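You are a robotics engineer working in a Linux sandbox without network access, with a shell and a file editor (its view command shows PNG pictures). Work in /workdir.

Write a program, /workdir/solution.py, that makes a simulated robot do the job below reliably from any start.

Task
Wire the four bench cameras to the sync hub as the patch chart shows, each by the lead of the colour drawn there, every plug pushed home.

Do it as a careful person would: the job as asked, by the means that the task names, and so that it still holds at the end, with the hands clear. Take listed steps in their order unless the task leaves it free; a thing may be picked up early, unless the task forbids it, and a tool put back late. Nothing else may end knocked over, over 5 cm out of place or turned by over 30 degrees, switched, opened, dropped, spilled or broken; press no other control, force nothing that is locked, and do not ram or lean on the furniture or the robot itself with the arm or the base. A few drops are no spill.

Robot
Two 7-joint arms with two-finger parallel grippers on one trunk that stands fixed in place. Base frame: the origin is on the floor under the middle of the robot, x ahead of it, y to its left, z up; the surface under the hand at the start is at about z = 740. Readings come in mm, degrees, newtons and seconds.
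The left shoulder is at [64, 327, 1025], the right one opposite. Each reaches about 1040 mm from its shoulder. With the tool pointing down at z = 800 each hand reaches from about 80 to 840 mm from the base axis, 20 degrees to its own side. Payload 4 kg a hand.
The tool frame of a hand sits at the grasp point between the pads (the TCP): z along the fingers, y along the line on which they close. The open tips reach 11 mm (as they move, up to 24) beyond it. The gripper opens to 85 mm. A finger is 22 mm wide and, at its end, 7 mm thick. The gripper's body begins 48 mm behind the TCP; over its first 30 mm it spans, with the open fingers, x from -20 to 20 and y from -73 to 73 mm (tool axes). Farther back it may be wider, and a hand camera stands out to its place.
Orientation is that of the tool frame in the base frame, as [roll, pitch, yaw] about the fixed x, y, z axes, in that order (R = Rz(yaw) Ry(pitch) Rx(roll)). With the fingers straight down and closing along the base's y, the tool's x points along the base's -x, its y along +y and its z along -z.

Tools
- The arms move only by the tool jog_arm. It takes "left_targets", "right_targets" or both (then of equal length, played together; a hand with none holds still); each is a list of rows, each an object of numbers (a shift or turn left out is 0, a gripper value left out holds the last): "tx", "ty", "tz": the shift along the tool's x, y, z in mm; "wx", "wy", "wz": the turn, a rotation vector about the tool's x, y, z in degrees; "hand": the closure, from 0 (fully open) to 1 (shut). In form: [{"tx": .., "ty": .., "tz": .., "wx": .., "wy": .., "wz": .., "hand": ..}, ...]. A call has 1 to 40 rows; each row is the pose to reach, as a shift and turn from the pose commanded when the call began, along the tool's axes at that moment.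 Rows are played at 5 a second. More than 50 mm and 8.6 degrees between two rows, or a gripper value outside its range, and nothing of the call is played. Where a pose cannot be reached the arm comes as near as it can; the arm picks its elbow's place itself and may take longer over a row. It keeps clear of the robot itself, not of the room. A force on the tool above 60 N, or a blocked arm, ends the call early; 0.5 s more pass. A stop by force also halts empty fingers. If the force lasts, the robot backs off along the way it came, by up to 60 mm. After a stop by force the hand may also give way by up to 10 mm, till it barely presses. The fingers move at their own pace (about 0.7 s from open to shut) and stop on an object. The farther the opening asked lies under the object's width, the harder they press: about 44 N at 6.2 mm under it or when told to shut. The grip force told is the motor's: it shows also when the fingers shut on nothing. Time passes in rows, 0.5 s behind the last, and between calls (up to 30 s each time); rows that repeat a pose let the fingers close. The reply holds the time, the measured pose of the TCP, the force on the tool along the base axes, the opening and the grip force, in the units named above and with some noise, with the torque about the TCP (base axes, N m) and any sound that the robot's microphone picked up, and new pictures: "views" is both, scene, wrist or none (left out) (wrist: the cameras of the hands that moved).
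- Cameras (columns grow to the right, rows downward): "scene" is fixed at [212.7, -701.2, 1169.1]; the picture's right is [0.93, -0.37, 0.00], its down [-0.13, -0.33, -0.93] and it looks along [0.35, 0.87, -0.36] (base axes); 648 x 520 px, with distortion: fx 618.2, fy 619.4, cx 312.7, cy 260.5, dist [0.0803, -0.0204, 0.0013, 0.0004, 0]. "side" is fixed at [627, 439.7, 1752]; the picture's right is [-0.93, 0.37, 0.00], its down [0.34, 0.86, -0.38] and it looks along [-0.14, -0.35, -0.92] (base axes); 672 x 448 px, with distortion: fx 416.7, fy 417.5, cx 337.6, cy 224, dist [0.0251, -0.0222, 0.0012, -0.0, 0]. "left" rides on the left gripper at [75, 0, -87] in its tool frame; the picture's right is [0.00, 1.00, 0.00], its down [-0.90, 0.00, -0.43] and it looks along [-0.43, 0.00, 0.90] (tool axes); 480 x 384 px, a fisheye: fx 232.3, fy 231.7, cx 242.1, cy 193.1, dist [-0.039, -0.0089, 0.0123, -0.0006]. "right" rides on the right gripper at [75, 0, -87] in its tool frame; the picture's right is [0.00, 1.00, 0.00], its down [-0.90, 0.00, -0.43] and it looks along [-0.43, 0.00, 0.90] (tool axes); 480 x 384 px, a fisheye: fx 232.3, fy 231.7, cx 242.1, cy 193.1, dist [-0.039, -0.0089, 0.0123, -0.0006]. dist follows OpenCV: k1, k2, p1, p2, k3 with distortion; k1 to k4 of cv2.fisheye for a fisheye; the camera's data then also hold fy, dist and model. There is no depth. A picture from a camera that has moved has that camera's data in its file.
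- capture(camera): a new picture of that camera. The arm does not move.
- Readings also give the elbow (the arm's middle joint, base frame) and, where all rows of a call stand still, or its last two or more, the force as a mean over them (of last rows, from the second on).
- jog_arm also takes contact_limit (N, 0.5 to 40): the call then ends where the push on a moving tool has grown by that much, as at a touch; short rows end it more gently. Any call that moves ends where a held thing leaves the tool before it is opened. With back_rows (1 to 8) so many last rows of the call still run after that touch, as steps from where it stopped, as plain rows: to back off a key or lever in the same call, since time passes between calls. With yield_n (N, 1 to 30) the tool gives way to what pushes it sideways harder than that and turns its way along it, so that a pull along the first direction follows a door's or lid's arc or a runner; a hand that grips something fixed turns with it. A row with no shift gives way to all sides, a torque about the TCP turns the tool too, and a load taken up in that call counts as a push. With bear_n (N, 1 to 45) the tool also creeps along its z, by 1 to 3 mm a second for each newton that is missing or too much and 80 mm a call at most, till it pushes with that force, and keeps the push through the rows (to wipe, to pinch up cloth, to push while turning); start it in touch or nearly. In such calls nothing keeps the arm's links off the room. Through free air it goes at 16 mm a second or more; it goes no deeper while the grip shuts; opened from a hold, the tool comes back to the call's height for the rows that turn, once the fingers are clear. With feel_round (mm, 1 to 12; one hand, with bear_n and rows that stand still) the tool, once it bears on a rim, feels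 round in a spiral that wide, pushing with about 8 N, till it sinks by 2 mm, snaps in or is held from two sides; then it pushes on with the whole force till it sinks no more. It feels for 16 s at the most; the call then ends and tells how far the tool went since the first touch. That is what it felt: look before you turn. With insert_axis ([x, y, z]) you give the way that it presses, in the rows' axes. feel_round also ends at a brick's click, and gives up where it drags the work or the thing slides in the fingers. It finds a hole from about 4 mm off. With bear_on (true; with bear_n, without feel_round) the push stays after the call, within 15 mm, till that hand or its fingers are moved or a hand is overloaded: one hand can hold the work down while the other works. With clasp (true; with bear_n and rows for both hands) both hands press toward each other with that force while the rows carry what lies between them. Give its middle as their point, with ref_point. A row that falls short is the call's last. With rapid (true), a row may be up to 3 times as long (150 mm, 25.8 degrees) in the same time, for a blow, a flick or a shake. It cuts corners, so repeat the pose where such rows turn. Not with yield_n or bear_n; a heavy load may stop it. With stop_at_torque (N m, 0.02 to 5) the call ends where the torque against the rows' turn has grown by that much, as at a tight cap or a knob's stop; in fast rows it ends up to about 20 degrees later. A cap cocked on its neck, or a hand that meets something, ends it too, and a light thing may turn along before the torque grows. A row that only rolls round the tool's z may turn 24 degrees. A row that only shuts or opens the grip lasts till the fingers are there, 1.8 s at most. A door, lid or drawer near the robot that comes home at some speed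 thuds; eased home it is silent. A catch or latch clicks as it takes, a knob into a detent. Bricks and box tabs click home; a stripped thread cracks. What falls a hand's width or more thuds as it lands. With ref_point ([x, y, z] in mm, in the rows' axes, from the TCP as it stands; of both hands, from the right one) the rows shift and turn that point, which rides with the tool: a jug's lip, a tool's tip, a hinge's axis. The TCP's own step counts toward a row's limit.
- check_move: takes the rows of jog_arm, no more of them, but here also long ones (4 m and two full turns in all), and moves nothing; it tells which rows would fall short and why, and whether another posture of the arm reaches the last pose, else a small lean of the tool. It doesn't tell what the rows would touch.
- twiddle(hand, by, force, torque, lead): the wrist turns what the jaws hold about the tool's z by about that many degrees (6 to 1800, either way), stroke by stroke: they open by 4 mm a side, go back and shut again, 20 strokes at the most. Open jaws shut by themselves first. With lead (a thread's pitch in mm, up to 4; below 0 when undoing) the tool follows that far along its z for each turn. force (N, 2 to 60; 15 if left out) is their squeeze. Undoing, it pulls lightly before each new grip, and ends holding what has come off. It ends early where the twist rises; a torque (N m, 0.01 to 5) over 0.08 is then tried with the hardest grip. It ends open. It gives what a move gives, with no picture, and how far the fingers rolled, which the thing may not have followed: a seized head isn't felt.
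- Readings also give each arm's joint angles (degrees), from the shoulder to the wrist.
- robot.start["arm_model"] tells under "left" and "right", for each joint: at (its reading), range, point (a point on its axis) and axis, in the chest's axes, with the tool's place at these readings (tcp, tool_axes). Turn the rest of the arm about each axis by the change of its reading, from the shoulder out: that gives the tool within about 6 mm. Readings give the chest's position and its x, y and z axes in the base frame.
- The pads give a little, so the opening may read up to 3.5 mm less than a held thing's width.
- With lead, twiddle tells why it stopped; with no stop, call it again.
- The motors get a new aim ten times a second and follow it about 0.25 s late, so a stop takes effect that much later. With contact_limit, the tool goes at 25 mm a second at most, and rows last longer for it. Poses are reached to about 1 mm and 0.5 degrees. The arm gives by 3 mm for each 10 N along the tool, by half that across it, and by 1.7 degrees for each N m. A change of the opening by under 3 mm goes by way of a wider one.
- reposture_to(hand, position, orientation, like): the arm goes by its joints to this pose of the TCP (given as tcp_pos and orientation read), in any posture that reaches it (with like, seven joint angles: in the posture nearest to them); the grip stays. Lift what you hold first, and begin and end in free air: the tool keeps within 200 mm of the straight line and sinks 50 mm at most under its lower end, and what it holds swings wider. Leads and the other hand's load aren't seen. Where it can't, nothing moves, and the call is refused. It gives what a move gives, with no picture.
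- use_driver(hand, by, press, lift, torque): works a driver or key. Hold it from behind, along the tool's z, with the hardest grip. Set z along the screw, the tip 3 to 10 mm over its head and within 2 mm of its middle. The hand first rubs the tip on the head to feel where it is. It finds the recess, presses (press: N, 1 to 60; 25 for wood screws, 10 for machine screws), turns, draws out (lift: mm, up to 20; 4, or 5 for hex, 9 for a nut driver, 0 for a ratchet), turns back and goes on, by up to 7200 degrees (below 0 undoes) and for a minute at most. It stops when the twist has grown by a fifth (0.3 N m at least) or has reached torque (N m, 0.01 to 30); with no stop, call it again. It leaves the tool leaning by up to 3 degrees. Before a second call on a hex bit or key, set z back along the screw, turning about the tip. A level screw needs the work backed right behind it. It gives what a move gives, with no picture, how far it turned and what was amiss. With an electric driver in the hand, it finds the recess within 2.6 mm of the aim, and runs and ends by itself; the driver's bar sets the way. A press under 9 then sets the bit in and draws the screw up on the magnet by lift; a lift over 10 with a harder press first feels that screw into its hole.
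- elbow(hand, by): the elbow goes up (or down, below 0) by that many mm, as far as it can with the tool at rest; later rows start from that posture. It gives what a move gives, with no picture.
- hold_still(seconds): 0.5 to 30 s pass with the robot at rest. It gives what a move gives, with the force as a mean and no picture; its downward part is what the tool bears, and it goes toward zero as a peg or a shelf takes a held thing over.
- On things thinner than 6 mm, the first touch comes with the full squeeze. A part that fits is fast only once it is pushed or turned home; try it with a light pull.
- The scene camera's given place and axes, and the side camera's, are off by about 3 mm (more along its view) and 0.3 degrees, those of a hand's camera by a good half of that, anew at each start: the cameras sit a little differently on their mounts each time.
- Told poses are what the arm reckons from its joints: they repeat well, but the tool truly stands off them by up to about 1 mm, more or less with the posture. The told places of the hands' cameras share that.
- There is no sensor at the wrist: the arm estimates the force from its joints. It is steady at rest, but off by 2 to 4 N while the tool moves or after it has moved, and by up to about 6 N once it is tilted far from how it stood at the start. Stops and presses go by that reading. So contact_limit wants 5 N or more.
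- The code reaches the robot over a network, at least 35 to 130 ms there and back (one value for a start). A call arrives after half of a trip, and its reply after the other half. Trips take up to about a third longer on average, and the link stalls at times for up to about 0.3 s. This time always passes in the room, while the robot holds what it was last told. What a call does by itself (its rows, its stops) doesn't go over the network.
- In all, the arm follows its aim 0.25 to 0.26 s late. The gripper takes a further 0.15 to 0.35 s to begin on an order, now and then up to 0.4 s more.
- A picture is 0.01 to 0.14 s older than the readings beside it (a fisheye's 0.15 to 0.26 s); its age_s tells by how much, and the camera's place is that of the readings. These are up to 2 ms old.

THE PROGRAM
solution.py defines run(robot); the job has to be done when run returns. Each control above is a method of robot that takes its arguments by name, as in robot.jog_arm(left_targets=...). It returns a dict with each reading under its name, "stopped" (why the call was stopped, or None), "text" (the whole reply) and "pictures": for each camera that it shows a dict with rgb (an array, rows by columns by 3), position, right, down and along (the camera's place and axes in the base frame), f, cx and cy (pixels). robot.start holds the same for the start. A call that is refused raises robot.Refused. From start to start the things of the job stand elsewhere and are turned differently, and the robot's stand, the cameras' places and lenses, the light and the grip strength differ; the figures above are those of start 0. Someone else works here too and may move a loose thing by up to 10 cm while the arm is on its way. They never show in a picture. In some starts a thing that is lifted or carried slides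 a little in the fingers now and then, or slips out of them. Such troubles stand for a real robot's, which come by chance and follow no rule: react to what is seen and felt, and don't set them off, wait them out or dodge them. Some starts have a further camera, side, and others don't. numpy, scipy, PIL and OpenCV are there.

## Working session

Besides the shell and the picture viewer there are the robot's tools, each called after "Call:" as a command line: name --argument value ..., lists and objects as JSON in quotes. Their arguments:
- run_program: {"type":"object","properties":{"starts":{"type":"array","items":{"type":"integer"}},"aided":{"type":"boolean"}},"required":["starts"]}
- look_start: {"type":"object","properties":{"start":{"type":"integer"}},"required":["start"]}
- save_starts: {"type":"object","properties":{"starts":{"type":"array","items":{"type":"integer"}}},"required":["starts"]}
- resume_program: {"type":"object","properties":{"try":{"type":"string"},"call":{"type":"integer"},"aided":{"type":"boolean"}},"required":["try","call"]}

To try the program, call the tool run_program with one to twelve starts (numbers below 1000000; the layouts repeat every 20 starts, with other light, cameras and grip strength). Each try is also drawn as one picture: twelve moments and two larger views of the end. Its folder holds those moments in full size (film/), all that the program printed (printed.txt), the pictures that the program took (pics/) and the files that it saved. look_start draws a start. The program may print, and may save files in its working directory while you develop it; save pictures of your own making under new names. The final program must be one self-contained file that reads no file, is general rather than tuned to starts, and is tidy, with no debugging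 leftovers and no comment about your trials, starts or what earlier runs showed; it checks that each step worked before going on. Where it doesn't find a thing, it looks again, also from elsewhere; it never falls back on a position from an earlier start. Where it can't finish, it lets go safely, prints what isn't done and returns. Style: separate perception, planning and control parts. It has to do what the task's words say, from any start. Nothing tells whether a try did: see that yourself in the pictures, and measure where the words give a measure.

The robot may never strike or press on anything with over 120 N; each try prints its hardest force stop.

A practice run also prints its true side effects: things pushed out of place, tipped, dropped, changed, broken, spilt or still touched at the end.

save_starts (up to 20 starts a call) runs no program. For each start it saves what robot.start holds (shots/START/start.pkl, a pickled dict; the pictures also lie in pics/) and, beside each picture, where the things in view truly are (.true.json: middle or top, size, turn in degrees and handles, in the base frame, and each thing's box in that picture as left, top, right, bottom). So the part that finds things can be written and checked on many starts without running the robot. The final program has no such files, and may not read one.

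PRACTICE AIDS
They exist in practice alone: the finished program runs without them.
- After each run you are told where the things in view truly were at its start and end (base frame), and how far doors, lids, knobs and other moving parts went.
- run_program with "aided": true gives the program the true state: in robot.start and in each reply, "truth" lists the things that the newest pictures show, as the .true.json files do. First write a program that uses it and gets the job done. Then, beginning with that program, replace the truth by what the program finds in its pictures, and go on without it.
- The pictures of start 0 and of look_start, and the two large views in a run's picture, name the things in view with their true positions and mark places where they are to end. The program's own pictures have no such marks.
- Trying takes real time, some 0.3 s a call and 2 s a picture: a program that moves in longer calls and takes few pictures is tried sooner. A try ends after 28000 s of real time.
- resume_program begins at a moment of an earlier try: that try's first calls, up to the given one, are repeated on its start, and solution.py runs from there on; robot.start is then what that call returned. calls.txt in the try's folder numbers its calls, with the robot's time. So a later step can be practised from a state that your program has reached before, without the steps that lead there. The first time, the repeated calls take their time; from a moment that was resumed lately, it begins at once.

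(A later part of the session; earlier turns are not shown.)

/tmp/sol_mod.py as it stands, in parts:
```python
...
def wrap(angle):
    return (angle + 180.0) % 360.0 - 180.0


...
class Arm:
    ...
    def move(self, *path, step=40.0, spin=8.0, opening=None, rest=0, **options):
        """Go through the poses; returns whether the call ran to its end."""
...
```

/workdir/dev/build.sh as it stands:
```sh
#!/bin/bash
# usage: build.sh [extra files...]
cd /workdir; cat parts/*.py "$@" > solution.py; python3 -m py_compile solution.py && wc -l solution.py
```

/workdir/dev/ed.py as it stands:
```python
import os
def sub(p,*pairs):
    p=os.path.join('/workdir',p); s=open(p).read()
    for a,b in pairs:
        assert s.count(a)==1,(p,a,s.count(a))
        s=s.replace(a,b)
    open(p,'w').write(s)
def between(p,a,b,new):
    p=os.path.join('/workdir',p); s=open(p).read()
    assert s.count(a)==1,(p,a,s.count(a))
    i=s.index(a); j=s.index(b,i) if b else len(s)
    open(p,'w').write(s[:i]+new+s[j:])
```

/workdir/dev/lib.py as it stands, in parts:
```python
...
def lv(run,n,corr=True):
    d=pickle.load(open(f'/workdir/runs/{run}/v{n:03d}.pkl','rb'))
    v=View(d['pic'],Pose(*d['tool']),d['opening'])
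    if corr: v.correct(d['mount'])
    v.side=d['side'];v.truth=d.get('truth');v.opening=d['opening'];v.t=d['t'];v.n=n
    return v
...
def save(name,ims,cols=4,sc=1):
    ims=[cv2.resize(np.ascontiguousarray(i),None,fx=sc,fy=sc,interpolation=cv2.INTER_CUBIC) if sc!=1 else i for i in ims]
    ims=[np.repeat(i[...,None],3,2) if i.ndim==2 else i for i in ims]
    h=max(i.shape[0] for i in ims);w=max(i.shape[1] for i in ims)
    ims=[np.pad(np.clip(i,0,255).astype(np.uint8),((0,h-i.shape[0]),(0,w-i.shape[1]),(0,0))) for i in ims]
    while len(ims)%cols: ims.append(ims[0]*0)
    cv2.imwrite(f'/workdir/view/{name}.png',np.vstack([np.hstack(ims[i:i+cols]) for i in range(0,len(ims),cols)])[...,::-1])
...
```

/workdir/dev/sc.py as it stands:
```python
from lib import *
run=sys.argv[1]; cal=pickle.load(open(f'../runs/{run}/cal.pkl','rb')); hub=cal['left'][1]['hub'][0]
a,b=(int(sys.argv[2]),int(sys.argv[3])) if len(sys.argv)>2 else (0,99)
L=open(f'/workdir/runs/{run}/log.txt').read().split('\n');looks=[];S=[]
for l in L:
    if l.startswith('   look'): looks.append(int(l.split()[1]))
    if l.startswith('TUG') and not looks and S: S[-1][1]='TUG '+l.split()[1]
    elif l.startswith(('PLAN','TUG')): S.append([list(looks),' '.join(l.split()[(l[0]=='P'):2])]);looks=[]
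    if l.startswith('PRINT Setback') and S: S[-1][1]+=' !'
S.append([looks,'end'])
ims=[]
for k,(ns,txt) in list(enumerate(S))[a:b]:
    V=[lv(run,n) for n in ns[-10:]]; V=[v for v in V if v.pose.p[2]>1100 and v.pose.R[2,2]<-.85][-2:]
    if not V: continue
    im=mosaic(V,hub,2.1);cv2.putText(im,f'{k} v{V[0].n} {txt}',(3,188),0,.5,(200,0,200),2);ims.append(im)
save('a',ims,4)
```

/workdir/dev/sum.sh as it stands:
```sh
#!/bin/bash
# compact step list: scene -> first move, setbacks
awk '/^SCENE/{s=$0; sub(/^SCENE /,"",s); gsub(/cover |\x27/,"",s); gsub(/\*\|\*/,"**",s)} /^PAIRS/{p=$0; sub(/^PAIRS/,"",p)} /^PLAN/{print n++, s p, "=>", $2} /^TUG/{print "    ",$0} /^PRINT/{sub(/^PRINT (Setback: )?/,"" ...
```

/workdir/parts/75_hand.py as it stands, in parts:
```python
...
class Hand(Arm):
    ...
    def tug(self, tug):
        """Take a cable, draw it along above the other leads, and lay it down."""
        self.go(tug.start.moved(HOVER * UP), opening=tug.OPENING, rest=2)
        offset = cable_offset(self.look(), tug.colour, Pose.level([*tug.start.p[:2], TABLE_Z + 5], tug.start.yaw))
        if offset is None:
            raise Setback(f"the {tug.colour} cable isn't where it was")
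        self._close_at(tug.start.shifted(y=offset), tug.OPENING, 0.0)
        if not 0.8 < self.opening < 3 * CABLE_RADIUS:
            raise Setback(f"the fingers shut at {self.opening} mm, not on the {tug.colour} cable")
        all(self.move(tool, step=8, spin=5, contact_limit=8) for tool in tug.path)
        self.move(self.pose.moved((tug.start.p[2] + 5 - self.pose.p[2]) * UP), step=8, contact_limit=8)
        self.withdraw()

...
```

```bash
cd /workdir/dev && python - <<'E'
from ed import *
sub('parts/75_hand.py',('''        all(self.move(tool, step=8, spin=5, contact_limit=8) for tool in tug.path)
''','''        for tool in tug.path:
            if not self.move(tool, step=8, spin=5, contact_limit=8):
                break
'''))
E
./build.sh dev/dbg_save.py /tmp/resume_part.py
```

```text
2137 solution.py
```

Call:
resume_program --try "016_start75" --call 240

```text
start 75: the program ran to its end; ended at 547 s after 135 calls; force stops 0; side effects: none; picture: runs/018_start75/film.png
truly, at the start (base frame, mm): yellow patch lead middle [358.0, 100.0, 743.0]; yellow plug middle [468.0, 168.0, 746.0], turned -77.0 degrees; yellow plug middle [487.0, 90.0, 746.0], turned -77.0 degrees; red patch lead middle [380.0, -323.0, 743.0]; red plug middle [484.0, -246.0, 746.0], turned -71.0 degrees; red plug middle [510.0, -322.0, 746.0], turned -71.0 degrees; green patch lead middle [302.0, 311.0, 743.0]; green plug middle [430.0, 329.0, 746.0], turned -100.0 degrees; green plug middle [416.0, 250.0, 746.0], turned -100.0 degrees; blue patch lead middle [368.0, -73.0, 743.0]; blue plug middle [495.0, -94.0, 746.0], turned -117.0 degrees; blue plug middle [459.0, -165.0, 746.0], turned -117.0 degrees; patch chart middle [804.0, 16.0, 918.0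], turned -88.0 degrees
truly, at the end (base frame, mm): yellow patch lead middle [442.0, 144.0, 758.0]; yellow plug middle [546.0, 289.0, 783.0], turned -90.0 degrees; yellow plug middle [546.0, -3.0, 782.0], turned -90.0 degrees; red patch lead middle [434.0, 62.0, 758.0]; red plug middle [547.0, 170.0, 782.0], turned -90.0 degrees; red plug middle [546.0, -71.0, 782.0], turned -90.0 degrees; green patch lead middle [431.0, -89.0, 759.0]; green plug middle [546.0, 30.0, 782.0], turned -90.0 degrees; green plug middle [546.0, -210.0, 782.0], turned -90.0 degrees; blue patch lead middle [440.0, -184.0, 757.0]; blue plug middle [546.0, -38.0, 782.0], turned -90.0 degrees; blue plug middle [546.0, -330.0, 782.0], turned -90.0 degrees
Setback: the fingers shut at 16.4 mm, not on the yellow plug's sides.
Setback: the yellow plug doesn't show between the fingers.
All four cameras are wired as the chart shows.
```

```bash
cd /workdir && dev/sum.sh 018_start75; cd dev; python sc.py 018_start75;  grep -B9 -A1 "doesn't show" ../runs/018_start75/log.txt | cut -c1-80
```

```text
     TUG yellow ('right', (-288, 31, -36), (-190, 117, -90))
0 y:-207,17,-93|* r:** g:** b:** [] yr0y yg0g rg1g rb1r gb1g => yLl>A
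     ! the fingers shut at 16.4 mm, not on the yellow plug's sides.
1 y:-203,15,-95|* r:** g:** b:** [] yr0y yg0g rg1g rb1r gb1g => yLl(5,10)>A
     ! the yellow plug doesn't show between the fingers.
2 y:-204,6,-94|* r:** g:** b:** [] yr0y yg0g rg1g rb1r gb1g => yLl>A
     TUG yellow ('left', (-226, 78, -77), (-240, 136, -77))
3 y:-166,44,-85|* r:** g:** b:** [yL<r1.0] yr0y yg0g rg1g rb1r gb1g => yLl>A
     ! All four cameras are wired as the chart shows.
PAIRS yr0y yg0g rg1g rb1r gb1g
PLAN yLl(5,10)>A 2.0
   #58 l 445.3 13 [356.6  13.7 840.6] -85.4 F [-0.2  0.  -1.4] w 29.5 E [419, 33
   look 21 left
   #60 l 446.5 2 [351.2   6.5 789. ] -85.0 F [-0.9  2.  -0.2] w 29.5 E [433, 310
   #61 l 447.9 3 [352.1   7.3 767.8] -84.9 F [ 0.4  0.2 -0.4] w 29.5 E [439, 308
   #62 l 449.7 3 [352.3   7.6 768.5] -84.9 F [ 0.7 -0.5 -0.1] w 15.1 E [439, 308
   look 22 left
   advance yellow None
PRINT Setback: the yellow plug doesn't show between the fingers.
   #64 l 451.3 3 [351.8   7.6 768.2] -84.9 F [-1.   0.2  1.3] w 19.3 E [439, 308
```

View /workdir/view/a.png

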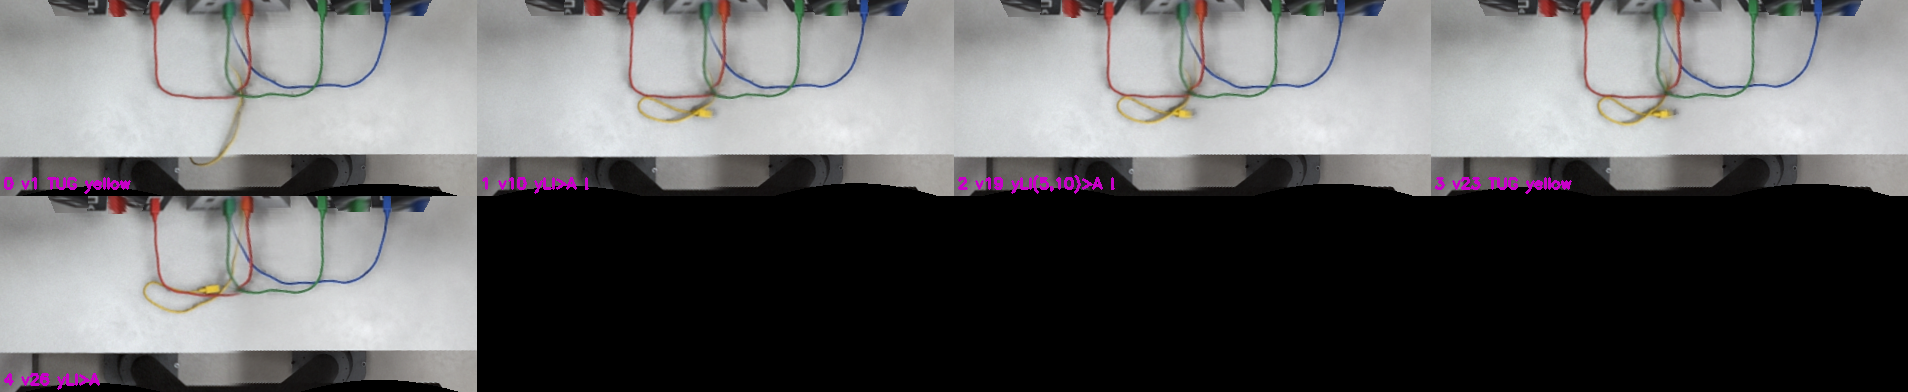

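```bash
cd /workdir/dev && python - <<'E'
from lib import *
ims=[]
for n in (20,21,22):
    v=lv('018_start75',n); ims.append(cv2.resize(v.rgb[150:330,140:340],None,fx=2.5,fy=2.5,interpolation=cv2.INTER_CUBIC))
save('a',ims[1:],2)
E
sed -n '/^class Sighting/,/^class Calib/p' ../parts/40_calib.py
```

```text
(no output)
```

View /workdir/view/a.png

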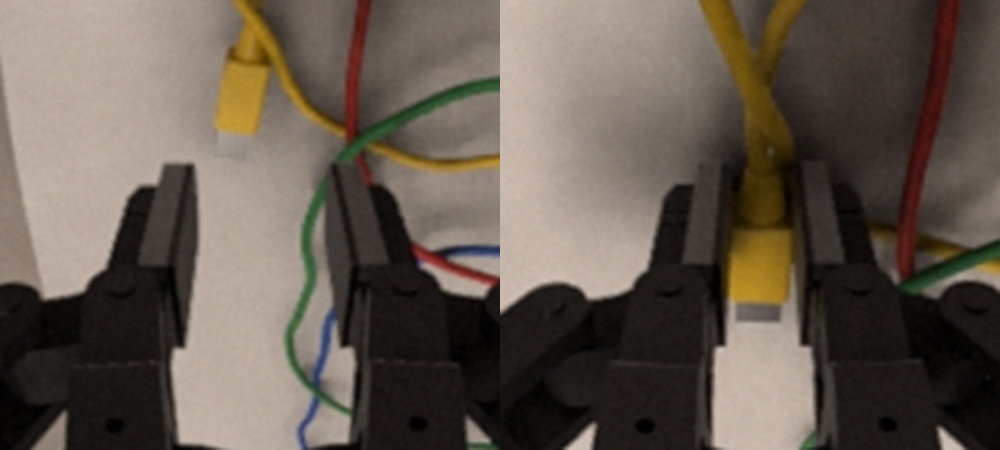

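```bash
cd /workdir/dev && python - <<'E'
from ed import *
between('parts/67_tug.py','            heading, aside = np.angle','\n    def _tool','''            heading, home = np.angle(away, deg=True), course[-1].imag
            spin, height = wrap(-90 * outward - heading), min(0.8 * way, 170)
            yield cost, heading, ((middle, 0, 0), (complex(-150, (middle.imag + home) / 2), height, spin / 2),
                                  (complex(-150, home + 125 * outward), height, spin),
                                  (complex(-220, home + 50 * outward), 30, spin))
''')
E
./build.sh dev/dbg_save.py
```

```text
2124 solution.py
```

Call:
run_program --starts '[81,84,86,89,92,95,96,97,98,99,87,83]'

```text
start 81: the program ran to its end; ended at 454 s after 303 calls; force stops 0; side effects: none; picture: runs/019_start81/film.png
truly, at the start (base frame, mm): yellow patch lead middle [377.0, 61.0, 744.0]; yellow plug middle [476.0, 146.0, 746.0], turned -67.0 degrees; yellow plug middle [505.0, 73.0, 747.0], turned -70.0 degrees; red patch lead middle [374.0, -117.0, 744.0]; red plug middle [505.0, -123.0, 746.0], turned -110.0 degrees; red plug middle [474.0, -197.0, 746.0], turned -112.0 degrees; green patch lead middle [377.0, 412.0, 743.0]; green plug middle [500.0, 453.0, 746.0], turned -90.0 degrees; green plug middle [500.0, 373.0, 746.0], turned -90.0 degrees; blue patch lead middle [378.0, -4.0, 745.0]; blue plug middle [513.0, 15.0, 746.0], turned -99.0 degrees; blue plug middle [486.0, -68.0, 747.0], turned -102.0 degrees; patch chart middle [827.0, 162.0, 918.0], turned -86.0 degrees
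truly, at the end (base frame, mm): yellow patch lead middle [439.0, 238.0, 759.0]; yellow plug middle [547.0, 390.0, 782.0], turned -90.0 degrees; yellow plug middle [546.0, 97.0, 782.0], turned -91.0 degrees; red patch lead middle [432.0, 154.0, 757.0]; red plug middle [547.0, 270.0, 782.0], turned -90.0 degrees; red plug middle [547.0, 29.0, 782.0], turned -90.0 degrees; green patch lead middle [431.0, 10.0, 758.0]; green plug middle [547.0, 131.0, 782.0], turned -90.0 degrees; green plug middle [546.0, -110.0, 782.0], turned -90.0 degrees; blue patch lead middle [440.0, -82.0, 757.0]; blue plug middle [546.0, 63.0, 782.0], turned -90.0 degrees; blue plug middle [546.0, -230.0, 782.0], turned -91.0 degrees
All four cameras are wired as the chart shows.

start 84: the program ran to its end; ended at 528 s after 355 calls; force stops 0; side effects: none; picture: runs/019_start84/film.png
truly, at the start (base frame, mm): yellow patch lead middle [292.0, 196.0, 744.0]; yellow plug middle [410.0, 249.0, 746.0], turned -84.0 degrees; yellow plug middle [419.0, 169.0, 746.0], turned -84.0 degrees; red patch lead middle [332.0, -233.0, 743.0]; red plug middle [459.0, -211.0, 746.0], turned -98.0 degrees; red plug middle [448.0, -290.0, 746.0], turned -98.0 degrees; green patch lead middle [273.0, 305.0, 744.0]; green plug middle [381.0, 380.0, 746.0], turned -76.0 degrees; green plug middle [401.0, 297.0, 747.0], turned -73.0 degrees; blue patch lead middle [271.0, -26.0, 743.0]; blue plug middle [380.0, 43.0, 746.0], turned -75.0 degrees; blue plug middle [400.0, -34.0, 746.0], turned -75.0 degrees; patch chart middle [763.0, -2.0, 918.0], turned -75.0 degrees
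truly, at the end (base frame, mm): yellow patch lead middle [400.0, 215.0, 759.0]; yellow plug middle [497.0, 389.0, 782.0], turned -89.0 degrees; yellow plug middle [496.0, 97.0, 782.0], turned -90.0 degrees; red patch lead middle [381.0, 147.0, 758.0]; red plug middle [497.0, 270.0, 782.0], turned -90.0 degrees; red plug middle [496.0, 29.0, 782.0], turned -90.0 degrees; green patch lead middle [401.0, 57.0, 763.0]; green plug middle [497.0, 131.0, 782.0], turned -90.0 degrees; green plug middle [496.0, -109.0, 782.0], turned -93.0 degrees; blue patch lead middle [390.0, -80.0, 756.0]; blue plug middle [497.0, 63.0, 782.0], turned -90.0 degrees; blue plug middle [496.0, -230.0, 782.0], turned -90.0 degrees
Setback: the blue plug isn't where it was.
Setback: something is in the way of the right hand's fingers.
All four cameras are wired as the chart shows.

start 86: the program ran to its end; ended at 681 s after 450 calls; force stops 0; side effects: none; picture: runs/019_start86/film.png
truly, at the start (base frame, mm): yellow patch lead middle [384.0, 15.0, 743.0]; yellow plug middle [478.0, 104.0, 746.0], turned -65.0 degrees; yellow plug middle [512.0, 31.0, 746.0], turned -65.0 degrees; red patch lead middle [303.0, -239.0, 744.0]; red plug middle [427.0, -242.0, 747.0], turned -114.0 degrees; red plug middle [406.0, -338.0, 746.0], turned -118.0 degrees; green patch lead middle [311.0, 288.0, 743.0]; green plug middle [429.0, 341.0, 746.0], turned -84.0 degrees; green plug middle [438.0, 261.0, 746.0], turned -84.0 degrees; blue patch lead middle [304.0, -117.0, 744.0]; blue plug middle [401.0, -24.0, 747.0], turned -62.0 degrees; blue plug middle [428.0, -100.0, 746.0], turned -64.0 degrees; patch chart middle [775.0, 73.0, 918.0], turned -90.0 degrees
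truly, at the end (base frame, mm): yellow patch lead middle [440.0, 142.0, 756.0]; yellow plug middle [546.0, 290.0, 782.0], turned -90.0 degrees; yellow plug middle [546.0, -3.0, 782.0], turned -90.0 degrees; red patch lead middle [453.0, 11.0, 772.0]; red plug middle [546.0, 170.0, 782.0], turned -90.0 degrees; red plug middle [546.0, -71.0, 782.0], turned 90.0 degrees; green patch lead middle [431.0, -88.0, 758.0]; green plug middle [546.0, 31.0, 782.0], turned -90.0 degrees; green plug middle [546.0, -210.0, 782.0], turned -90.0 degrees; blue patch lead middle [448.0, -160.0, 762.0]; blue plug middle [546.0, -37.0, 782.0], turned -90.0 degrees; blue plug middle [546.0, -330.0, 782.0], turned -90.0 degrees; patch chart middle [775.0, 73.0, 918.0], turned -90.0 degrees
Setback: the fingers shut at 13.2 mm, not on the red plug's sides.
Setback: the fingers shut at 13.2 mm, not on the red plug's sides.
Setback: the fingers shut at 13.2 mm, not on the red plug's sides.
Setback: the fingers shut at 13.2 mm, not on the red plug's sides.
All four cameras are wired as the chart shows.

start 89: the program ran to its end; ended at 458 s after 308 calls; force stops 0; side effects: none; picture: runs/019_start89/film.png
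truly, at the start (base frame, mm): yellow patch lead middle [460.0, 105.0, 743.0]; yellow plug middle [589.0, 110.0, 746.0], turned -106.0 degrees; yellow plug middle [567.0, 33.0, 746.0], turned -106.0 degrees; red patch lead middle [486.0, -136.0, 744.0]; red plug middle [613.0, -155.0, 746.0], turned -115.0 degrees; red plug middle [580.0, -227.0, 746.0], turned -116.0 degrees; green patch lead middle [537.0, 317.0, 743.0]; green plug middle [655.0, 371.0, 746.0], turned -83.0 degrees; green plug middle [664.0, 292.0, 746.0], turned -83.0 degrees; blue patch lead middle [486.0, -96.0, 744.0]; blue plug middle [602.0, -31.0, 746.0], turned -79.0 degrees; blue plug middle [613.0, -112.0, 747.0], turned -78.0 degrees
truly, at the end (base frame, mm): yellow patch lead middle [588.0, 190.0, 760.0]; yellow plug middle [697.0, 340.0, 782.0], turned -90.0 degrees; yellow plug middle [697.0, 47.0, 782.0], turned -90.0 degrees; red patch lead middle [582.0, 106.0, 757.0]; red plug middle [697.0, 219.0, 782.0], turned -90.0 degrees; red plug middle [696.0, -21.0, 782.0], turned -90.0 degrees; green patch lead middle [580.0, -38.0, 758.0]; green plug middle [696.0, 80.0, 782.0], turned -90.0 degrees; green plug middle [696.0, -160.0, 781.0], turned -90.0 degrees; blue patch lead middle [590.0, -135.0, 757.0]; blue plug middle [696.0, 12.0, 782.0], turned -89.0 degrees; blue plug middle [696.0, -280.0, 782.0], turned -90.0 degrees; patch chart middle [941.0, -26.0, 918.0], turned -92.0 degrees
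Setback: the blue plug slipped out of the fingers.
Setback: the fingers shut at 16.0 mm, not on the yellow plug's sides.
Setback: the yellow plug slipped out of the fingers.
Setback: the fingers shut at 0.0 mm, not on the yellow cable.
Setback: the yellow plug slipped out of the fingers.
All four cameras are wired as the chart shows.

start 92: the program ran to its end; ended at 381 s after 275 calls; force stops 0; side effects: none; picture: runs/019_start92/film.png
truly, at the start (base frame, mm): yellow patch lead middle [420.0, 1.0, 743.0]; yellow plug middle [516.0, 84.0, 746.0], turned -68.0 degrees; yellow plug middle [552.0, 10.0, 746.0], turned -67.0 degrees; red patch lead middle [454.0, -188.0, 744.0]; red plug middle [584.0, -186.0, 746.0], turned -108.0 degrees; red plug middle [559.0, -261.0, 746.0], turned -108.0 degrees; green patch lead middle [375.0, 275.0, 741.0]; green plug middle [491.0, 332.0, 746.0], turned -82.0 degrees; green plug middle [503.0, 253.0, 746.0], turned -82.0 degrees; blue patch lead middle [427.0, -98.0, 745.0]; blue plug middle [549.0, -48.0, 747.0], turned -83.0 degrees; blue plug middle [551.0, -128.0, 747.0], turned -84.0 degrees
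truly, at the end (base frame, mm): yellow patch lead middle [539.0, 184.0, 758.0]; yellow plug middle [647.0, 340.0, 782.0], turned -90.0 degrees; yellow plug middle [647.0, 47.0, 782.0], turned -90.0 degrees; red patch lead middle [536.0, 127.0, 759.0]; red plug middle [647.0, 220.0, 782.0], turned -90.0 degrees; red plug middle [645.0, -19.0, 782.0], turned -96.0 degrees; green patch lead middle [530.0, -40.0, 759.0]; green plug middle [646.0, 81.0, 782.0], turned -90.0 degrees; green plug middle [646.0, -160.0, 782.0], turned -90.0 degrees; blue patch lead middle [540.0, -135.0, 757.0]; blue plug middle [646.0, 12.0, 782.0], turned -90.0 degrees; blue plug middle [646.0, -280.0, 782.0], turned -91.0 degrees
All four cameras are wired as the chart shows.

start 95: the program ran to its end; ended at 325 s after 231 calls; force stops 0; side effects: none; picture: runs/019_start95/film.png
truly, at the start (base frame, mm): yellow patch lead middle [358.0, 100.0, 743.0]; yellow plug middle [468.0, 168.0, 746.0], turned -77.0 degrees; yellow plug middle [487.0, 90.0, 746.0], turned -77.0 degrees; red patch lead middle [380.0, -323.0, 743.0]; red plug middle [484.0, -246.0, 746.0], turned -71.0 degrees; red plug middle [510.0, -322.0, 746.0], turned -71.0 degrees; green patch lead middle [302.0, 311.0, 743.0]; green plug middle [430.0, 329.0, 746.0], turned -100.0 degrees; green plug middle [416.0, 250.0, 746.0], turned -100.0 degrees; blue patch lead middle [368.0, -73.0, 743.0]; blue plug middle [495.0, -94.0, 746.0], turned -117.0 degrees; blue plug middle [459.0, -165.0, 746.0], turned -117.0 degrees; patch chart middle [804.0, 16.0, 918.0], turned -88.0 degrees
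truly, at the end (base frame, mm): yellow patch lead middle [439.0, 145.0, 758.0]; yellow plug middle [547.0, 290.0, 782.0], turned -90.0 degrees; yellow plug middle [547.0, -3.0, 782.0], turned -90.0 degrees; red patch lead middle [431.0, 48.0, 759.0]; red plug middle [546.0, 169.0, 783.0], turned -89.0 degrees; red plug middle [546.0, -71.0, 782.0], turned -90.0 degrees; green patch lead middle [432.0, -99.0, 756.0]; green plug middle [547.0, 31.0, 782.0], turned -90.0 degrees; green plug middle [546.0, -210.0, 782.0], turned -90.0 degrees; blue patch lead middle [438.0, -180.0, 760.0]; blue plug middle [546.0, -37.0, 782.0], turned -90.0 degrees; blue plug middle [546.0, -330.0, 782.0], turned -90.0 degrees
All four cameras are wired as the chart shows.

start 96: the program ran to its end; ended at 443 s after 285 calls; force stops 0; side effects: none; picture: runs/019_start96/film.png
truly, at the start (base frame, mm): yellow patch lead middle [345.0, 40.0, 744.0]; yellow plug middle [472.0, 18.0, 746.0], turned -117.0 degrees; yellow plug middle [437.0, -53.0, 747.0], turned -121.0 degrees; red patch lead middle [328.0, -401.0, 743.0]; red plug middle [437.0, -332.0, 746.0], turned -76.0 degrees; red plug middle [457.0, -410.0, 746.0], turned -76.0 degrees; green patch lead middle [249.0, 168.0, 743.0]; green plug middle [378.0, 172.0, 746.0], turned -106.0 degrees; green plug middle [356.0, 97.0, 747.0], turned -106.0 degrees; blue patch lead middle [341.0, -87.0, 743.0]; blue plug middle [469.0, -109.0, 746.0], turned -118.0 degrees; blue plug middle [431.0, -180.0, 746.0], turned -118.0 degrees; patch chart middle [776.0, -172.0, 918.0], turned -79.0 degrees
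truly, at the end (base frame, mm): yellow patch lead middle [388.0, 40.0, 760.0]; yellow plug middle [497.0, 190.0, 782.0], turned -90.0 degrees; yellow plug middle [496.0, -103.0, 782.0], turned -90.0 degrees; red patch lead middle [382.0, -46.0, 758.0]; red plug middle [496.0, 69.0, 783.0], turned -90.0 degrees; red plug middle [496.0, -171.0, 782.0], turned -90.0 degrees; green patch lead middle [381.0, -193.0, 759.0]; green plug middle [496.0, -69.0, 782.0], turned -90.0 degrees; green plug middle [496.0, -310.0, 782.0], turned -90.0 degrees; blue patch lead middle [388.0, -280.0, 759.0]; blue plug middle [496.0, -137.0, 782.0], turned -90.0 degrees; blue plug middle [496.0, -430.0, 781.0], turned -90.0 degrees
All four cameras are wired as the chart shows.

start 97: the program ran to its end; ended at 357 s after 259 calls; force stops 0; side effects: none; picture: runs/019_start97/film.png
truly, at the start (base frame, mm): yellow patch lead middle [390.0, 52.0, 743.0]; yellow plug middle [516.0, 83.0, 746.0], turned -94.0 degrees; yellow plug middle [510.0, 3.0, 746.0], turned -94.0 degrees; red patch lead middle [409.0, -240.0, 744.0]; red plug middle [538.0, -270.0, 746.0], turned -120.0 degrees; red plug middle [489.0, -341.0, 746.0], turned -123.0 degrees; green patch lead middle [433.0, 315.0, 743.0]; green plug middle [562.0, 299.0, 746.0], turned -115.0 degrees; green plug middle [528.0, 226.0, 746.0], turned -115.0 degrees; blue patch lead middle [378.0, -174.0, 743.0]; blue plug middle [471.0, -84.0, 746.0], turned -65.0 degrees; blue plug middle [505.0, -153.0, 747.0], turned -66.0 degrees; patch chart middle [866.0, -126.0, 918.0], turned -100.0 degrees
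truly, at the end (base frame, mm): yellow patch lead middle [488.0, 89.0, 759.0]; yellow plug middle [596.0, 240.0, 781.0], turned -90.0 degrees; yellow plug middle [596.0, -53.0, 782.0], turned -90.0 degrees; red patch lead middle [482.0, 6.0, 757.0]; red plug middle [596.0, 120.0, 782.0], turned -90.0 degrees; red plug middle [596.0, -121.0, 782.0], turned -90.0 degrees; green patch lead middle [481.0, -139.0, 759.0]; green plug middle [596.0, -20.0, 782.0], turned -90.0 degrees; green plug middle [596.0, -260.0, 782.0], turned -90.0 degrees; blue patch lead middle [490.0, -234.0, 757.0]; blue plug middle [596.0, -88.0, 782.0], turned -90.0 degrees; blue plug middle [596.0, -380.0, 782.0], turned -90.0 degrees
All four cameras are wired as the chart shows.

start 98: the program ran to its end; ended at 461 s after 319 calls; force stops 0; side effects: none; picture: runs/019_start98/film.png
truly, at the start (base frame, mm): yellow patch lead middle [470.0, 37.0, 743.0]; yellow plug middle [552.0, 139.0, 746.0], turned -56.0 degrees; yellow plug middle [595.0, 72.0, 747.0], turned -60.0 degrees; red patch lead middle [475.0, -255.0, 743.0]; red plug middle [592.0, -201.0, 746.0], turned -83.0 degrees; red plug middle [602.0, -281.0, 746.0], turned -83.0 degrees; green patch lead middle [531.0, 227.0, 743.0]; green plug middle [649.0, 280.0, 746.0], turned -84.0 degrees; green plug middle [658.0, 200.0, 746.0], turned -84.0 degrees; blue patch lead middle [502.0, -5.0, 744.0]; blue plug middle [631.0, 4.0, 746.0], turned -104.0 degrees; blue plug middle [611.0, -74.0, 746.0], turned -104.0 degrees
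truly, at the end (base frame, mm): yellow patch lead middle [590.0, 193.0, 757.0]; yellow plug middle [697.0, 340.0, 782.0], turned -90.0 degrees; yellow plug middle [696.0, 47.0, 782.0], turned -90.0 degrees; red patch lead middle [581.0, 99.0, 759.0]; red plug middle [696.0, 219.0, 783.0], turned -90.0 degrees; red plug middle [696.0, -21.0, 782.0], turned -90.0 degrees; green patch lead middle [581.0, -38.0, 758.0]; green plug middle [697.0, 80.0, 782.0], turned -90.0 degrees; green plug middle [696.0, -160.0, 782.0], turned -90.0 degrees; blue patch lead middle [590.0, -133.0, 757.0]; blue plug middle [696.0, 13.0, 782.0], turned -90.0 degrees; blue plug middle [696.0, -280.0, 782.0], turned -90.0 degrees
All four cameras are wired as the chart shows.

start 99: the program ran to its end; ended at 432 s after 316 calls; force stops 0; side effects: none; picture: runs/019_start99/film.png
truly, at the start (base frame, mm): yellow patch lead middle [481.0, 126.0, 743.0]; yellow plug middle [610.0, 133.0, 746.0], turned -105.0 degrees; yellow plug middle [590.0, 56.0, 746.0], turned -105.0 degrees; red patch lead middle [472.0, -286.0, 743.0]; red plug middle [611.0, -274.0, 746.0], turned -126.0 degrees; red plug middle [565.0, -339.0, 746.0], turned -126.0 degrees; green patch lead middle [466.0, 291.0, 743.0]; green plug middle [593.0, 318.0, 746.0], turned -96.0 degrees; green plug middle [584.0, 238.0, 746.0], turned -96.0 degrees; blue patch lead middle [426.0, -163.0, 743.0]; blue plug middle [551.0, -131.0, 746.0], turned -93.0 degrees; blue plug middle [546.0, -210.0, 746.0], turned -93.0 degrees
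truly, at the end (base frame, mm): yellow patch lead middle [539.0, 94.0, 758.0]; yellow plug middle [647.0, 240.0, 782.0], turned -90.0 degrees; yellow plug middle [646.0, -53.0, 782.0], turned -90.0 degrees; red patch lead middle [534.0, -23.0, 760.0]; red plug middle [647.0, 119.0, 782.0], turned -90.0 degrees; red plug middle [646.0, -121.0, 782.0], turned -90.0 degrees; green patch lead middle [530.0, -142.0, 759.0]; green plug middle [646.0, -20.0, 782.0], turned -90.0 degrees; green plug middle [646.0, -260.0, 782.0], turned -90.0 degrees; blue patch lead middle [540.0, -233.0, 757.0]; blue plug middle [646.0, -88.0, 782.0], turned -89.0 degrees; blue plug middle [646.0, -380.0, 782.0], turned -90.0 degrees
All four cameras are wired as the chart shows.

start 87: the program ran to its end; ended at 417 s after 289 calls; force stops 0; side effects: none; picture: runs/019_start87/film.png
truly, at the start (base frame, mm): yellow patch lead middle [316.0, 32.0, 743.0]; yellow plug middle [433.0, 86.0, 746.0], turned -83.0 degrees; yellow plug middle [443.0, 6.0, 746.0], turned -83.0 degrees; red patch lead middle [360.0, -404.0, 743.0]; red plug middle [462.0, -324.0, 746.0], turned -70.0 degrees; red plug middle [490.0, -399.0, 746.0], turned -70.0 degrees; green patch lead middle [366.0, 182.0, 743.0]; green plug middle [489.0, 222.0, 746.0], turned -90.0 degrees; green plug middle [489.0, 142.0, 746.0], turned -90.0 degrees; blue patch lead middle [365.0, -187.0, 743.0]; blue plug middle [478.0, -125.0, 746.0], turned -79.0 degrees; blue plug middle [493.0, -204.0, 746.0], turned -79.0 degrees; patch chart middle [783.0, -93.0, 918.0], turned -90.0 degrees
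truly, at the end (base frame, mm): yellow patch lead middle [439.0, 143.0, 757.0]; yellow plug middle [547.0, 290.0, 782.0], turned -90.0 degrees; yellow plug middle [546.0, -3.0, 782.0], turned -90.0 degrees; red patch lead middle [431.0, 47.0, 759.0]; red plug middle [547.0, 170.0, 782.0], turned -90.0 degrees; red plug middle [547.0, -71.0, 782.0], turned -90.0 degrees; green patch lead middle [434.0, -95.0, 758.0]; green plug middle [546.0, 31.0, 782.0], turned -90.0 degrees; green plug middle [546.0, -210.0, 782.0], turned -90.0 degrees; blue patch lead middle [437.0, -176.0, 758.0]; blue plug middle [547.0, -37.0, 782.0], turned -90.0 degrees; blue plug middle [547.0, -330.0, 782.0], turned -90.0 degrees; patch chart middle [783.0, -93.0, 918.0], turned -90.0 degrees
Setback: the red plug slipped out of the fingers.
All four cameras are wired as the chart shows.

start 83: the program ran to its end; ended at 382 s after 267 calls; force stops 0; side effects: none; picture: runs/019_start83/film.png
truly, at the start (base frame, mm): yellow patch lead middle [355.0, -39.0, 744.0]; yellow plug middle [455.0, 44.0, 746.0], turned -68.0 degrees; yellow plug middle [484.0, -32.0, 746.0], turned -69.0 degrees; red patch lead middle [313.0, -324.0, 743.0]; red plug middle [425.0, -259.0, 746.0], turned -78.0 degrees; red plug middle [441.0, -337.0, 746.0], turned -78.0 degrees; green patch lead middle [375.0, 374.0, 743.0]; green plug middle [499.0, 337.0, 746.0], turned -124.0 degrees; green plug middle [454.0, 271.0, 746.0], turned -124.0 degrees; blue patch lead middle [374.0, -176.0, 743.0]; blue plug middle [483.0, -108.0, 746.0], turned -77.0 degrees; blue plug middle [503.0, -185.0, 746.0], turned -76.0 degrees
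truly, at the end (base frame, mm): yellow patch lead middle [439.0, 143.0, 757.0]; yellow plug middle [547.0, 290.0, 782.0], turned -90.0 degrees; yellow plug middle [546.0, -3.0, 782.0], turned -90.0 degrees; red patch lead middle [431.0, 49.0, 759.0]; red plug middle [547.0, 170.0, 782.0], turned -90.0 degrees; red plug middle [546.0, -71.0, 782.0], turned -90.0 degrees; green patch lead middle [431.0, -96.0, 756.0]; green plug middle [547.0, 30.0, 782.0], turned -90.0 degrees; green plug middle [546.0, -210.0, 781.0], turned -90.0 degrees; blue patch lead middle [438.0, -181.0, 760.0]; blue plug middle [546.0, -38.0, 782.0], turned -90.0 degrees; blue plug middle [546.0, -330.0, 782.0], turned -90.0 degrees
All four cameras are wired as the chart shows.
```

```bash
cd /workdir && dev/sum.sh 019_start86 | cut -c1-150; grep -c snap runs/019_start86/log.txt; cd dev;  python sc.py 019_start86 0 20
```

```text
0 y:-70,127,24|-44,56,27 r:-126,-228,-22|-147,-324,-28 g:-118,361,8|-109,281,6 b:-148,-1,28|-126,-74,28 [] yb0b rb2r => bLl>4
     TUG red ('right', (-181, -204, -34), (-230, -170, -34))
1 y:-70,127,24|-35,54,21 r:-176,-193,-19|-147,-324,-30 g:-118,361,8|-109,281,6 b:-147,-1,28|-126,-74,28 [] yb0b rb2r => bLl>4
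     TUG red ('right', (-274, -144, -37), (-258, -15, -37))
2 y:-69,127,24|-35,54,21 r:-176,-81,-30|-188,-280,-54 g:-118,361,8|-109,281,6 b:-148,-1,25|-124,-75,21 [] yb0b rb2r => rLl>(-70,-64,-15)
3 y:-70,127,24|-35,54,21 r:-83,-60,-1|-189,-279,-54 g:-118,361,7|-109,281,6 b:-148,-1,24|-124,-75,21 [bR<r0.4] yr0r yb0b rb1b => bLl>4
4 y:-70,127,24|-35,54,21 r:-83,-60,5|-189,-279,-55 g:-118,361,7|-110,281,6 b:*|-88,-101,-8 [] yr0r yb0b rb1b => bRr>D
5 y:-70,127,24|-35,54,21 r:-82,-60,6|-189,-278,-55 g:-118,361,8|-110,281,6 b:** [] yr0r rb0b => rRr>(-150,-320,-30)
6 y:-70,127,24|-35,54,21 r:-85,-59,21|-156,-322,-40 g:-118,361,7|-110,281,6 b:** [] rb1r => yRl>3
7 y:-70,126,17|* r:-85,-59,21|-156,-322,-40 g:-118,362,8|-109,281,6 b:** [] rb1r => rRr>(-70,-160,15)
8 y:-70,126,17|* r:-85,-59,21|-76,-160,14 g:-118,362,8|-110,282,6 b:** [] rb0r => rLl>B
9 y:-71,127,18|* r:*|-19,-95,6 g:-118,361,7|-110,281,6 b:** [yL<r1.0] yr0r rb1r => rRl>(-70,64,-30)
10 y:-70,126,18|* r:*|-85,102,50 g:-119,361,8|-110,281,6 b:** [yL<r1.0, rR<y1.0] yr1r => rRl>5
     ! the fingers shut at 13.2 mm, not on the red plug's sides.
11 y:-80,127,23|* r:*|-86,102,50 g:-118,362,8|-109,282,6 b:** [yL<r1.0, rR<y1.0] yr1r => rRr>5
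     ! the fingers shut at 13.2 mm, not on the red plug's sides.
12 y:-80,128,24|* r:*|-87,103,51 g:-118,362,8|-109,282,6 b:** [yL<r1.0, rR<y1.0] yr1r => rRl(5,0)>5
     TUG red ('left', (-114, 52, 80), (-137, -76, 35))
13 y:-75,155,28|* r:*|-73,78,46 g:-119,361,7|-110,282,6 b:** [yL<r0.4] yr1r => rRl(5,0)>5
     ! the fingers shut at 13.2 mm, not on the red plug's sides.
14 y:-75,156,28|* r:*|-74,80,46 g:-118,362,8|-110,282,6 b:** [yL<r0.4] yr1r => rRr(5,0)>5
     ! the fingers shut at 13.2 mm, not on the red plug's sides.
15 y:-75,155,27|* r:*|-77,81,41 g:-119,361,8|-110,281,6 b:** [yL<r0.3] yr1r => rRl>5
     TUG red ('right', (-141, -27, 41), (-200, -39, 41))
16 y:-75,155,26|* r:*|-216,100,123 g:-119,361,7|-110,281,6 b:** [yL<r0.3] yr1r => rRl>5
17 y:-75,156,26|* r:** g:-119,363,8|-110,283,6 b:** [yL<r0.3] yr0r rb1r => yLl>(-70,224,30)
18 y:-72,224,39|* r:** g:-118,362,8|-110,282,5 b:** [] yr1y rb1r => gRl>(-230,0,-45)
19 y:-72,224,39|* r:** g:-138,331,42|-239,4,-46 b:** [] yr1y rg1 rb1r => yLl>A
20 y:** r:** g:-139,331,42|-239,4,-47 b:** [] yr1y rg1 rb1r => gLl>2
21 y:** r:** g:*|-241,-32,-76 b:** [] yr1y yg1g rg0g rb1r gb1 => gRr>C
     ! All four cameras are wired as the chart shows.
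8
```

View /workdir/view/a.png

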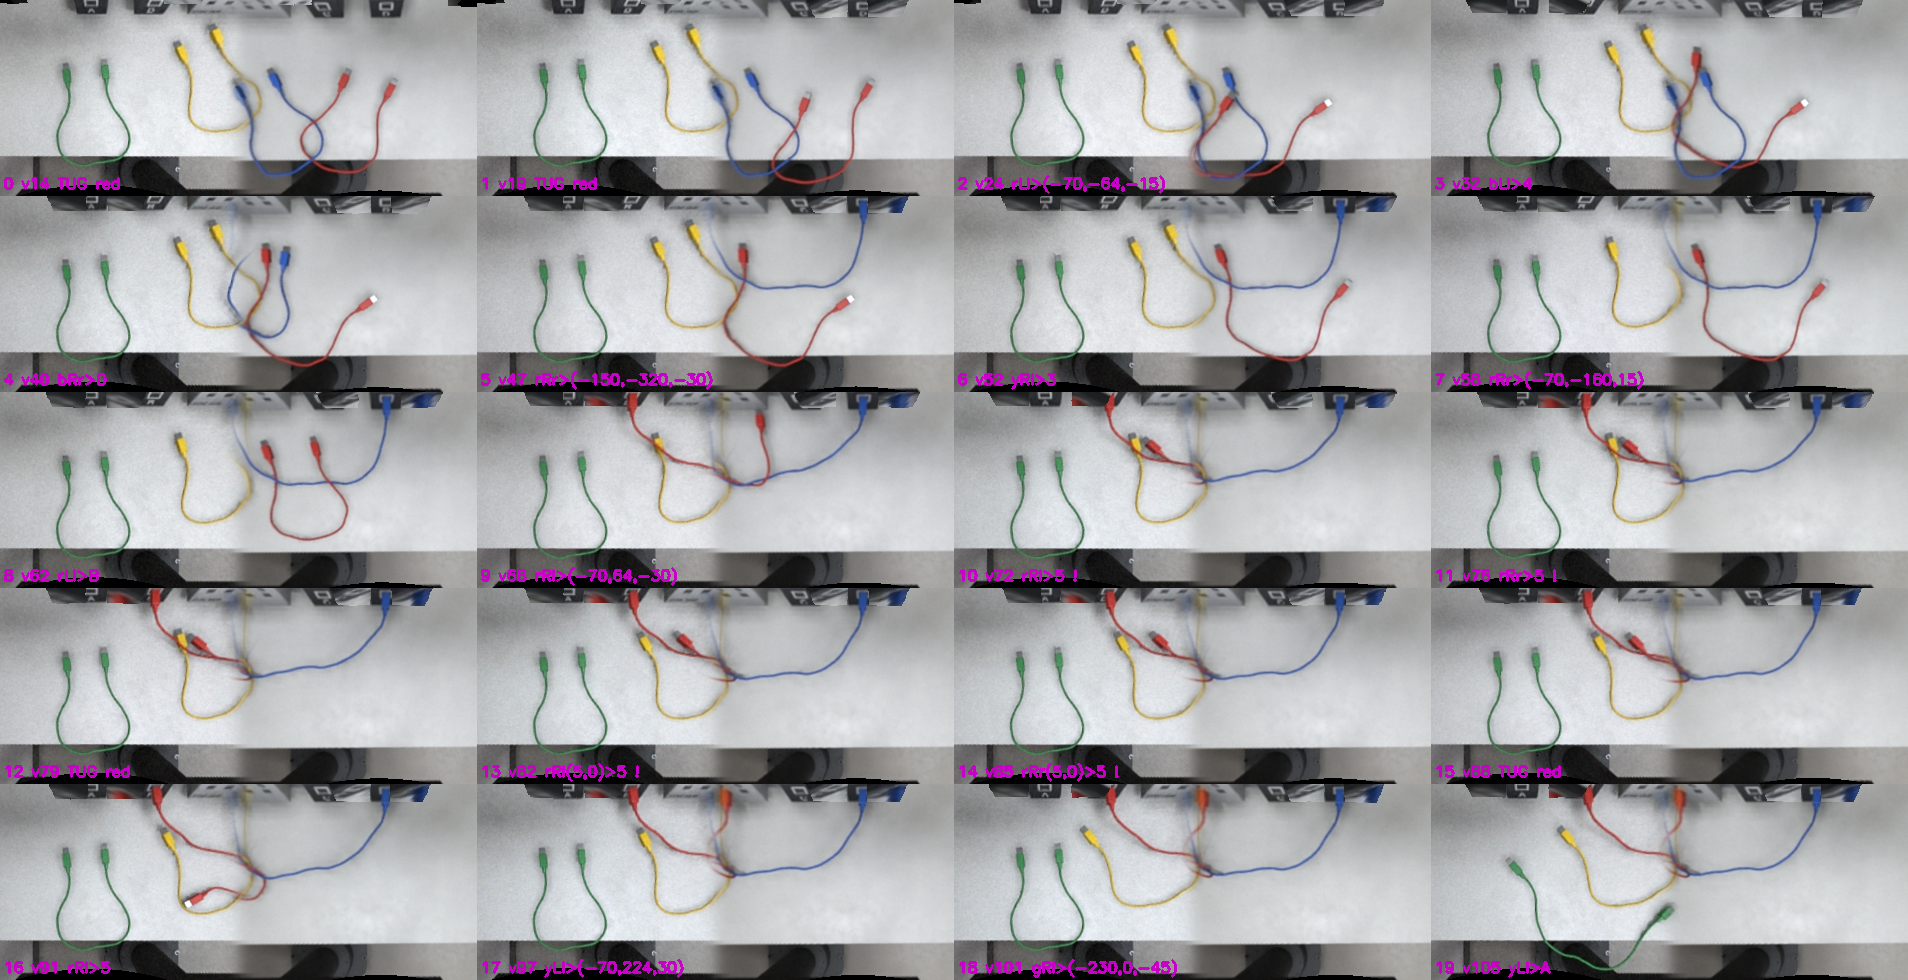

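```bash
cd /workdir && grep -m3 '^PLAN' runs/019_start86/log.txt | cut -c1-200;  grep -m2 '^PLAN' runs/016_start66/log.txt | cut -c1-200; dev/sum.sh 019_start92 | cut -c1-150;  cd dev;  python sc.py 019_start92 0 20
```

```text
PLAN bLl>4 yRl>3 gRl>(-110,0,-45) gLl>2 gRr>C yLl>A bRr>D 37.5
PLAN bLl>4 yRl>3 gRl>(-110,0,-45) gLl>2 gRr>C yLl>A bRr>D 37.5
PLAN rLl>(-70,-64,-15) bLl>4 bRr>D yRl>3 rLl>(-190,0,15) rRr(5,0)>5 rLl>B gRl>(-190,-32,-45) gLl>2 gRr>C yLl>A 29.6
PLAN bLl>(-230,-32,45) yRl>3 gRl>(-150,0,-45) gLl>2 gRr>C yLl>A bLl>4 bRr>D 35.0
PLAN rLr>(-70,0,30) bLl>4 bRr>D rRr>(-70,-256,-15) rRr>5 yRl>3 gRl>(-150,0,-45) gLl>2 gRr>C yLl>A rLl>B 27.8
0 y:-128,60,27|-91,-15,26 r:-58,-220,-16|-83,-297,-18 g:-157,303,9|-145,224,7 b:-93,-76,9|-91,-157,6 [] yb0b rb2b => rRr>(-70,-352,0)
1 y:-128,59,27|-91,-15,26 r:-55,-220,-17|-65,-359,-25 g:-157,303,10|-145,224,8 b:-93,-76,9|-93,-157,10 [] yb0b rb2b => bRr>D
2 y:-130,59,22|-91,-15,25 r:-54,-217,0|-65,-359,-23 g:-157,303,9|-145,224,7 b:-92,-74,45|* [] rb1r => yRl>3
3 y:-129,59,10|* r:-53,-217,0|-65,-359,-23 g:-157,304,10|-144,224,7 b:-92,-74,45|* [] rb1r => rLr>(-190,0,45)
4 y:-128,59,10|* r:-189,-1,60|-78,-350,-41 g:-157,303,9|-145,224,8 b:-92,-73,52|* [rR<b0.8] rb0r => bLl>4
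5 y:-128,59,10|* r:-189,-1,61|-79,-349,-40 g:-156,303,10|-145,223,7 b:** [] => rRr>5
6 y:-128,59,11|* r:-190,14,60|* g:-157,304,10|-145,224,7 b:** [] rb1r => rLl>B
7 y:-125,61,17|* r:** g:-157,303,10|-145,224,8 b:** [] yr0r rb1r => gRl>(-230,0,-45)
8 y:-125,62,18|* r:** g:-159,303,29|-229,0,-47 b:** [] yr0r yg0g rg1 rb1r => gLl>2
9 y:-125,62,17|* r:** g:*|-240,-20,-71 b:** [gR<y0.1] yr0r yg1g rg0g rb1r gb1 => gRr>C
10 y:-125,62,13|* r:** g:** b:** [] yr0r yg1g rg1g rb1r gb1g => yLl>A
     ! All four cameras are wired as the chart shows.
```

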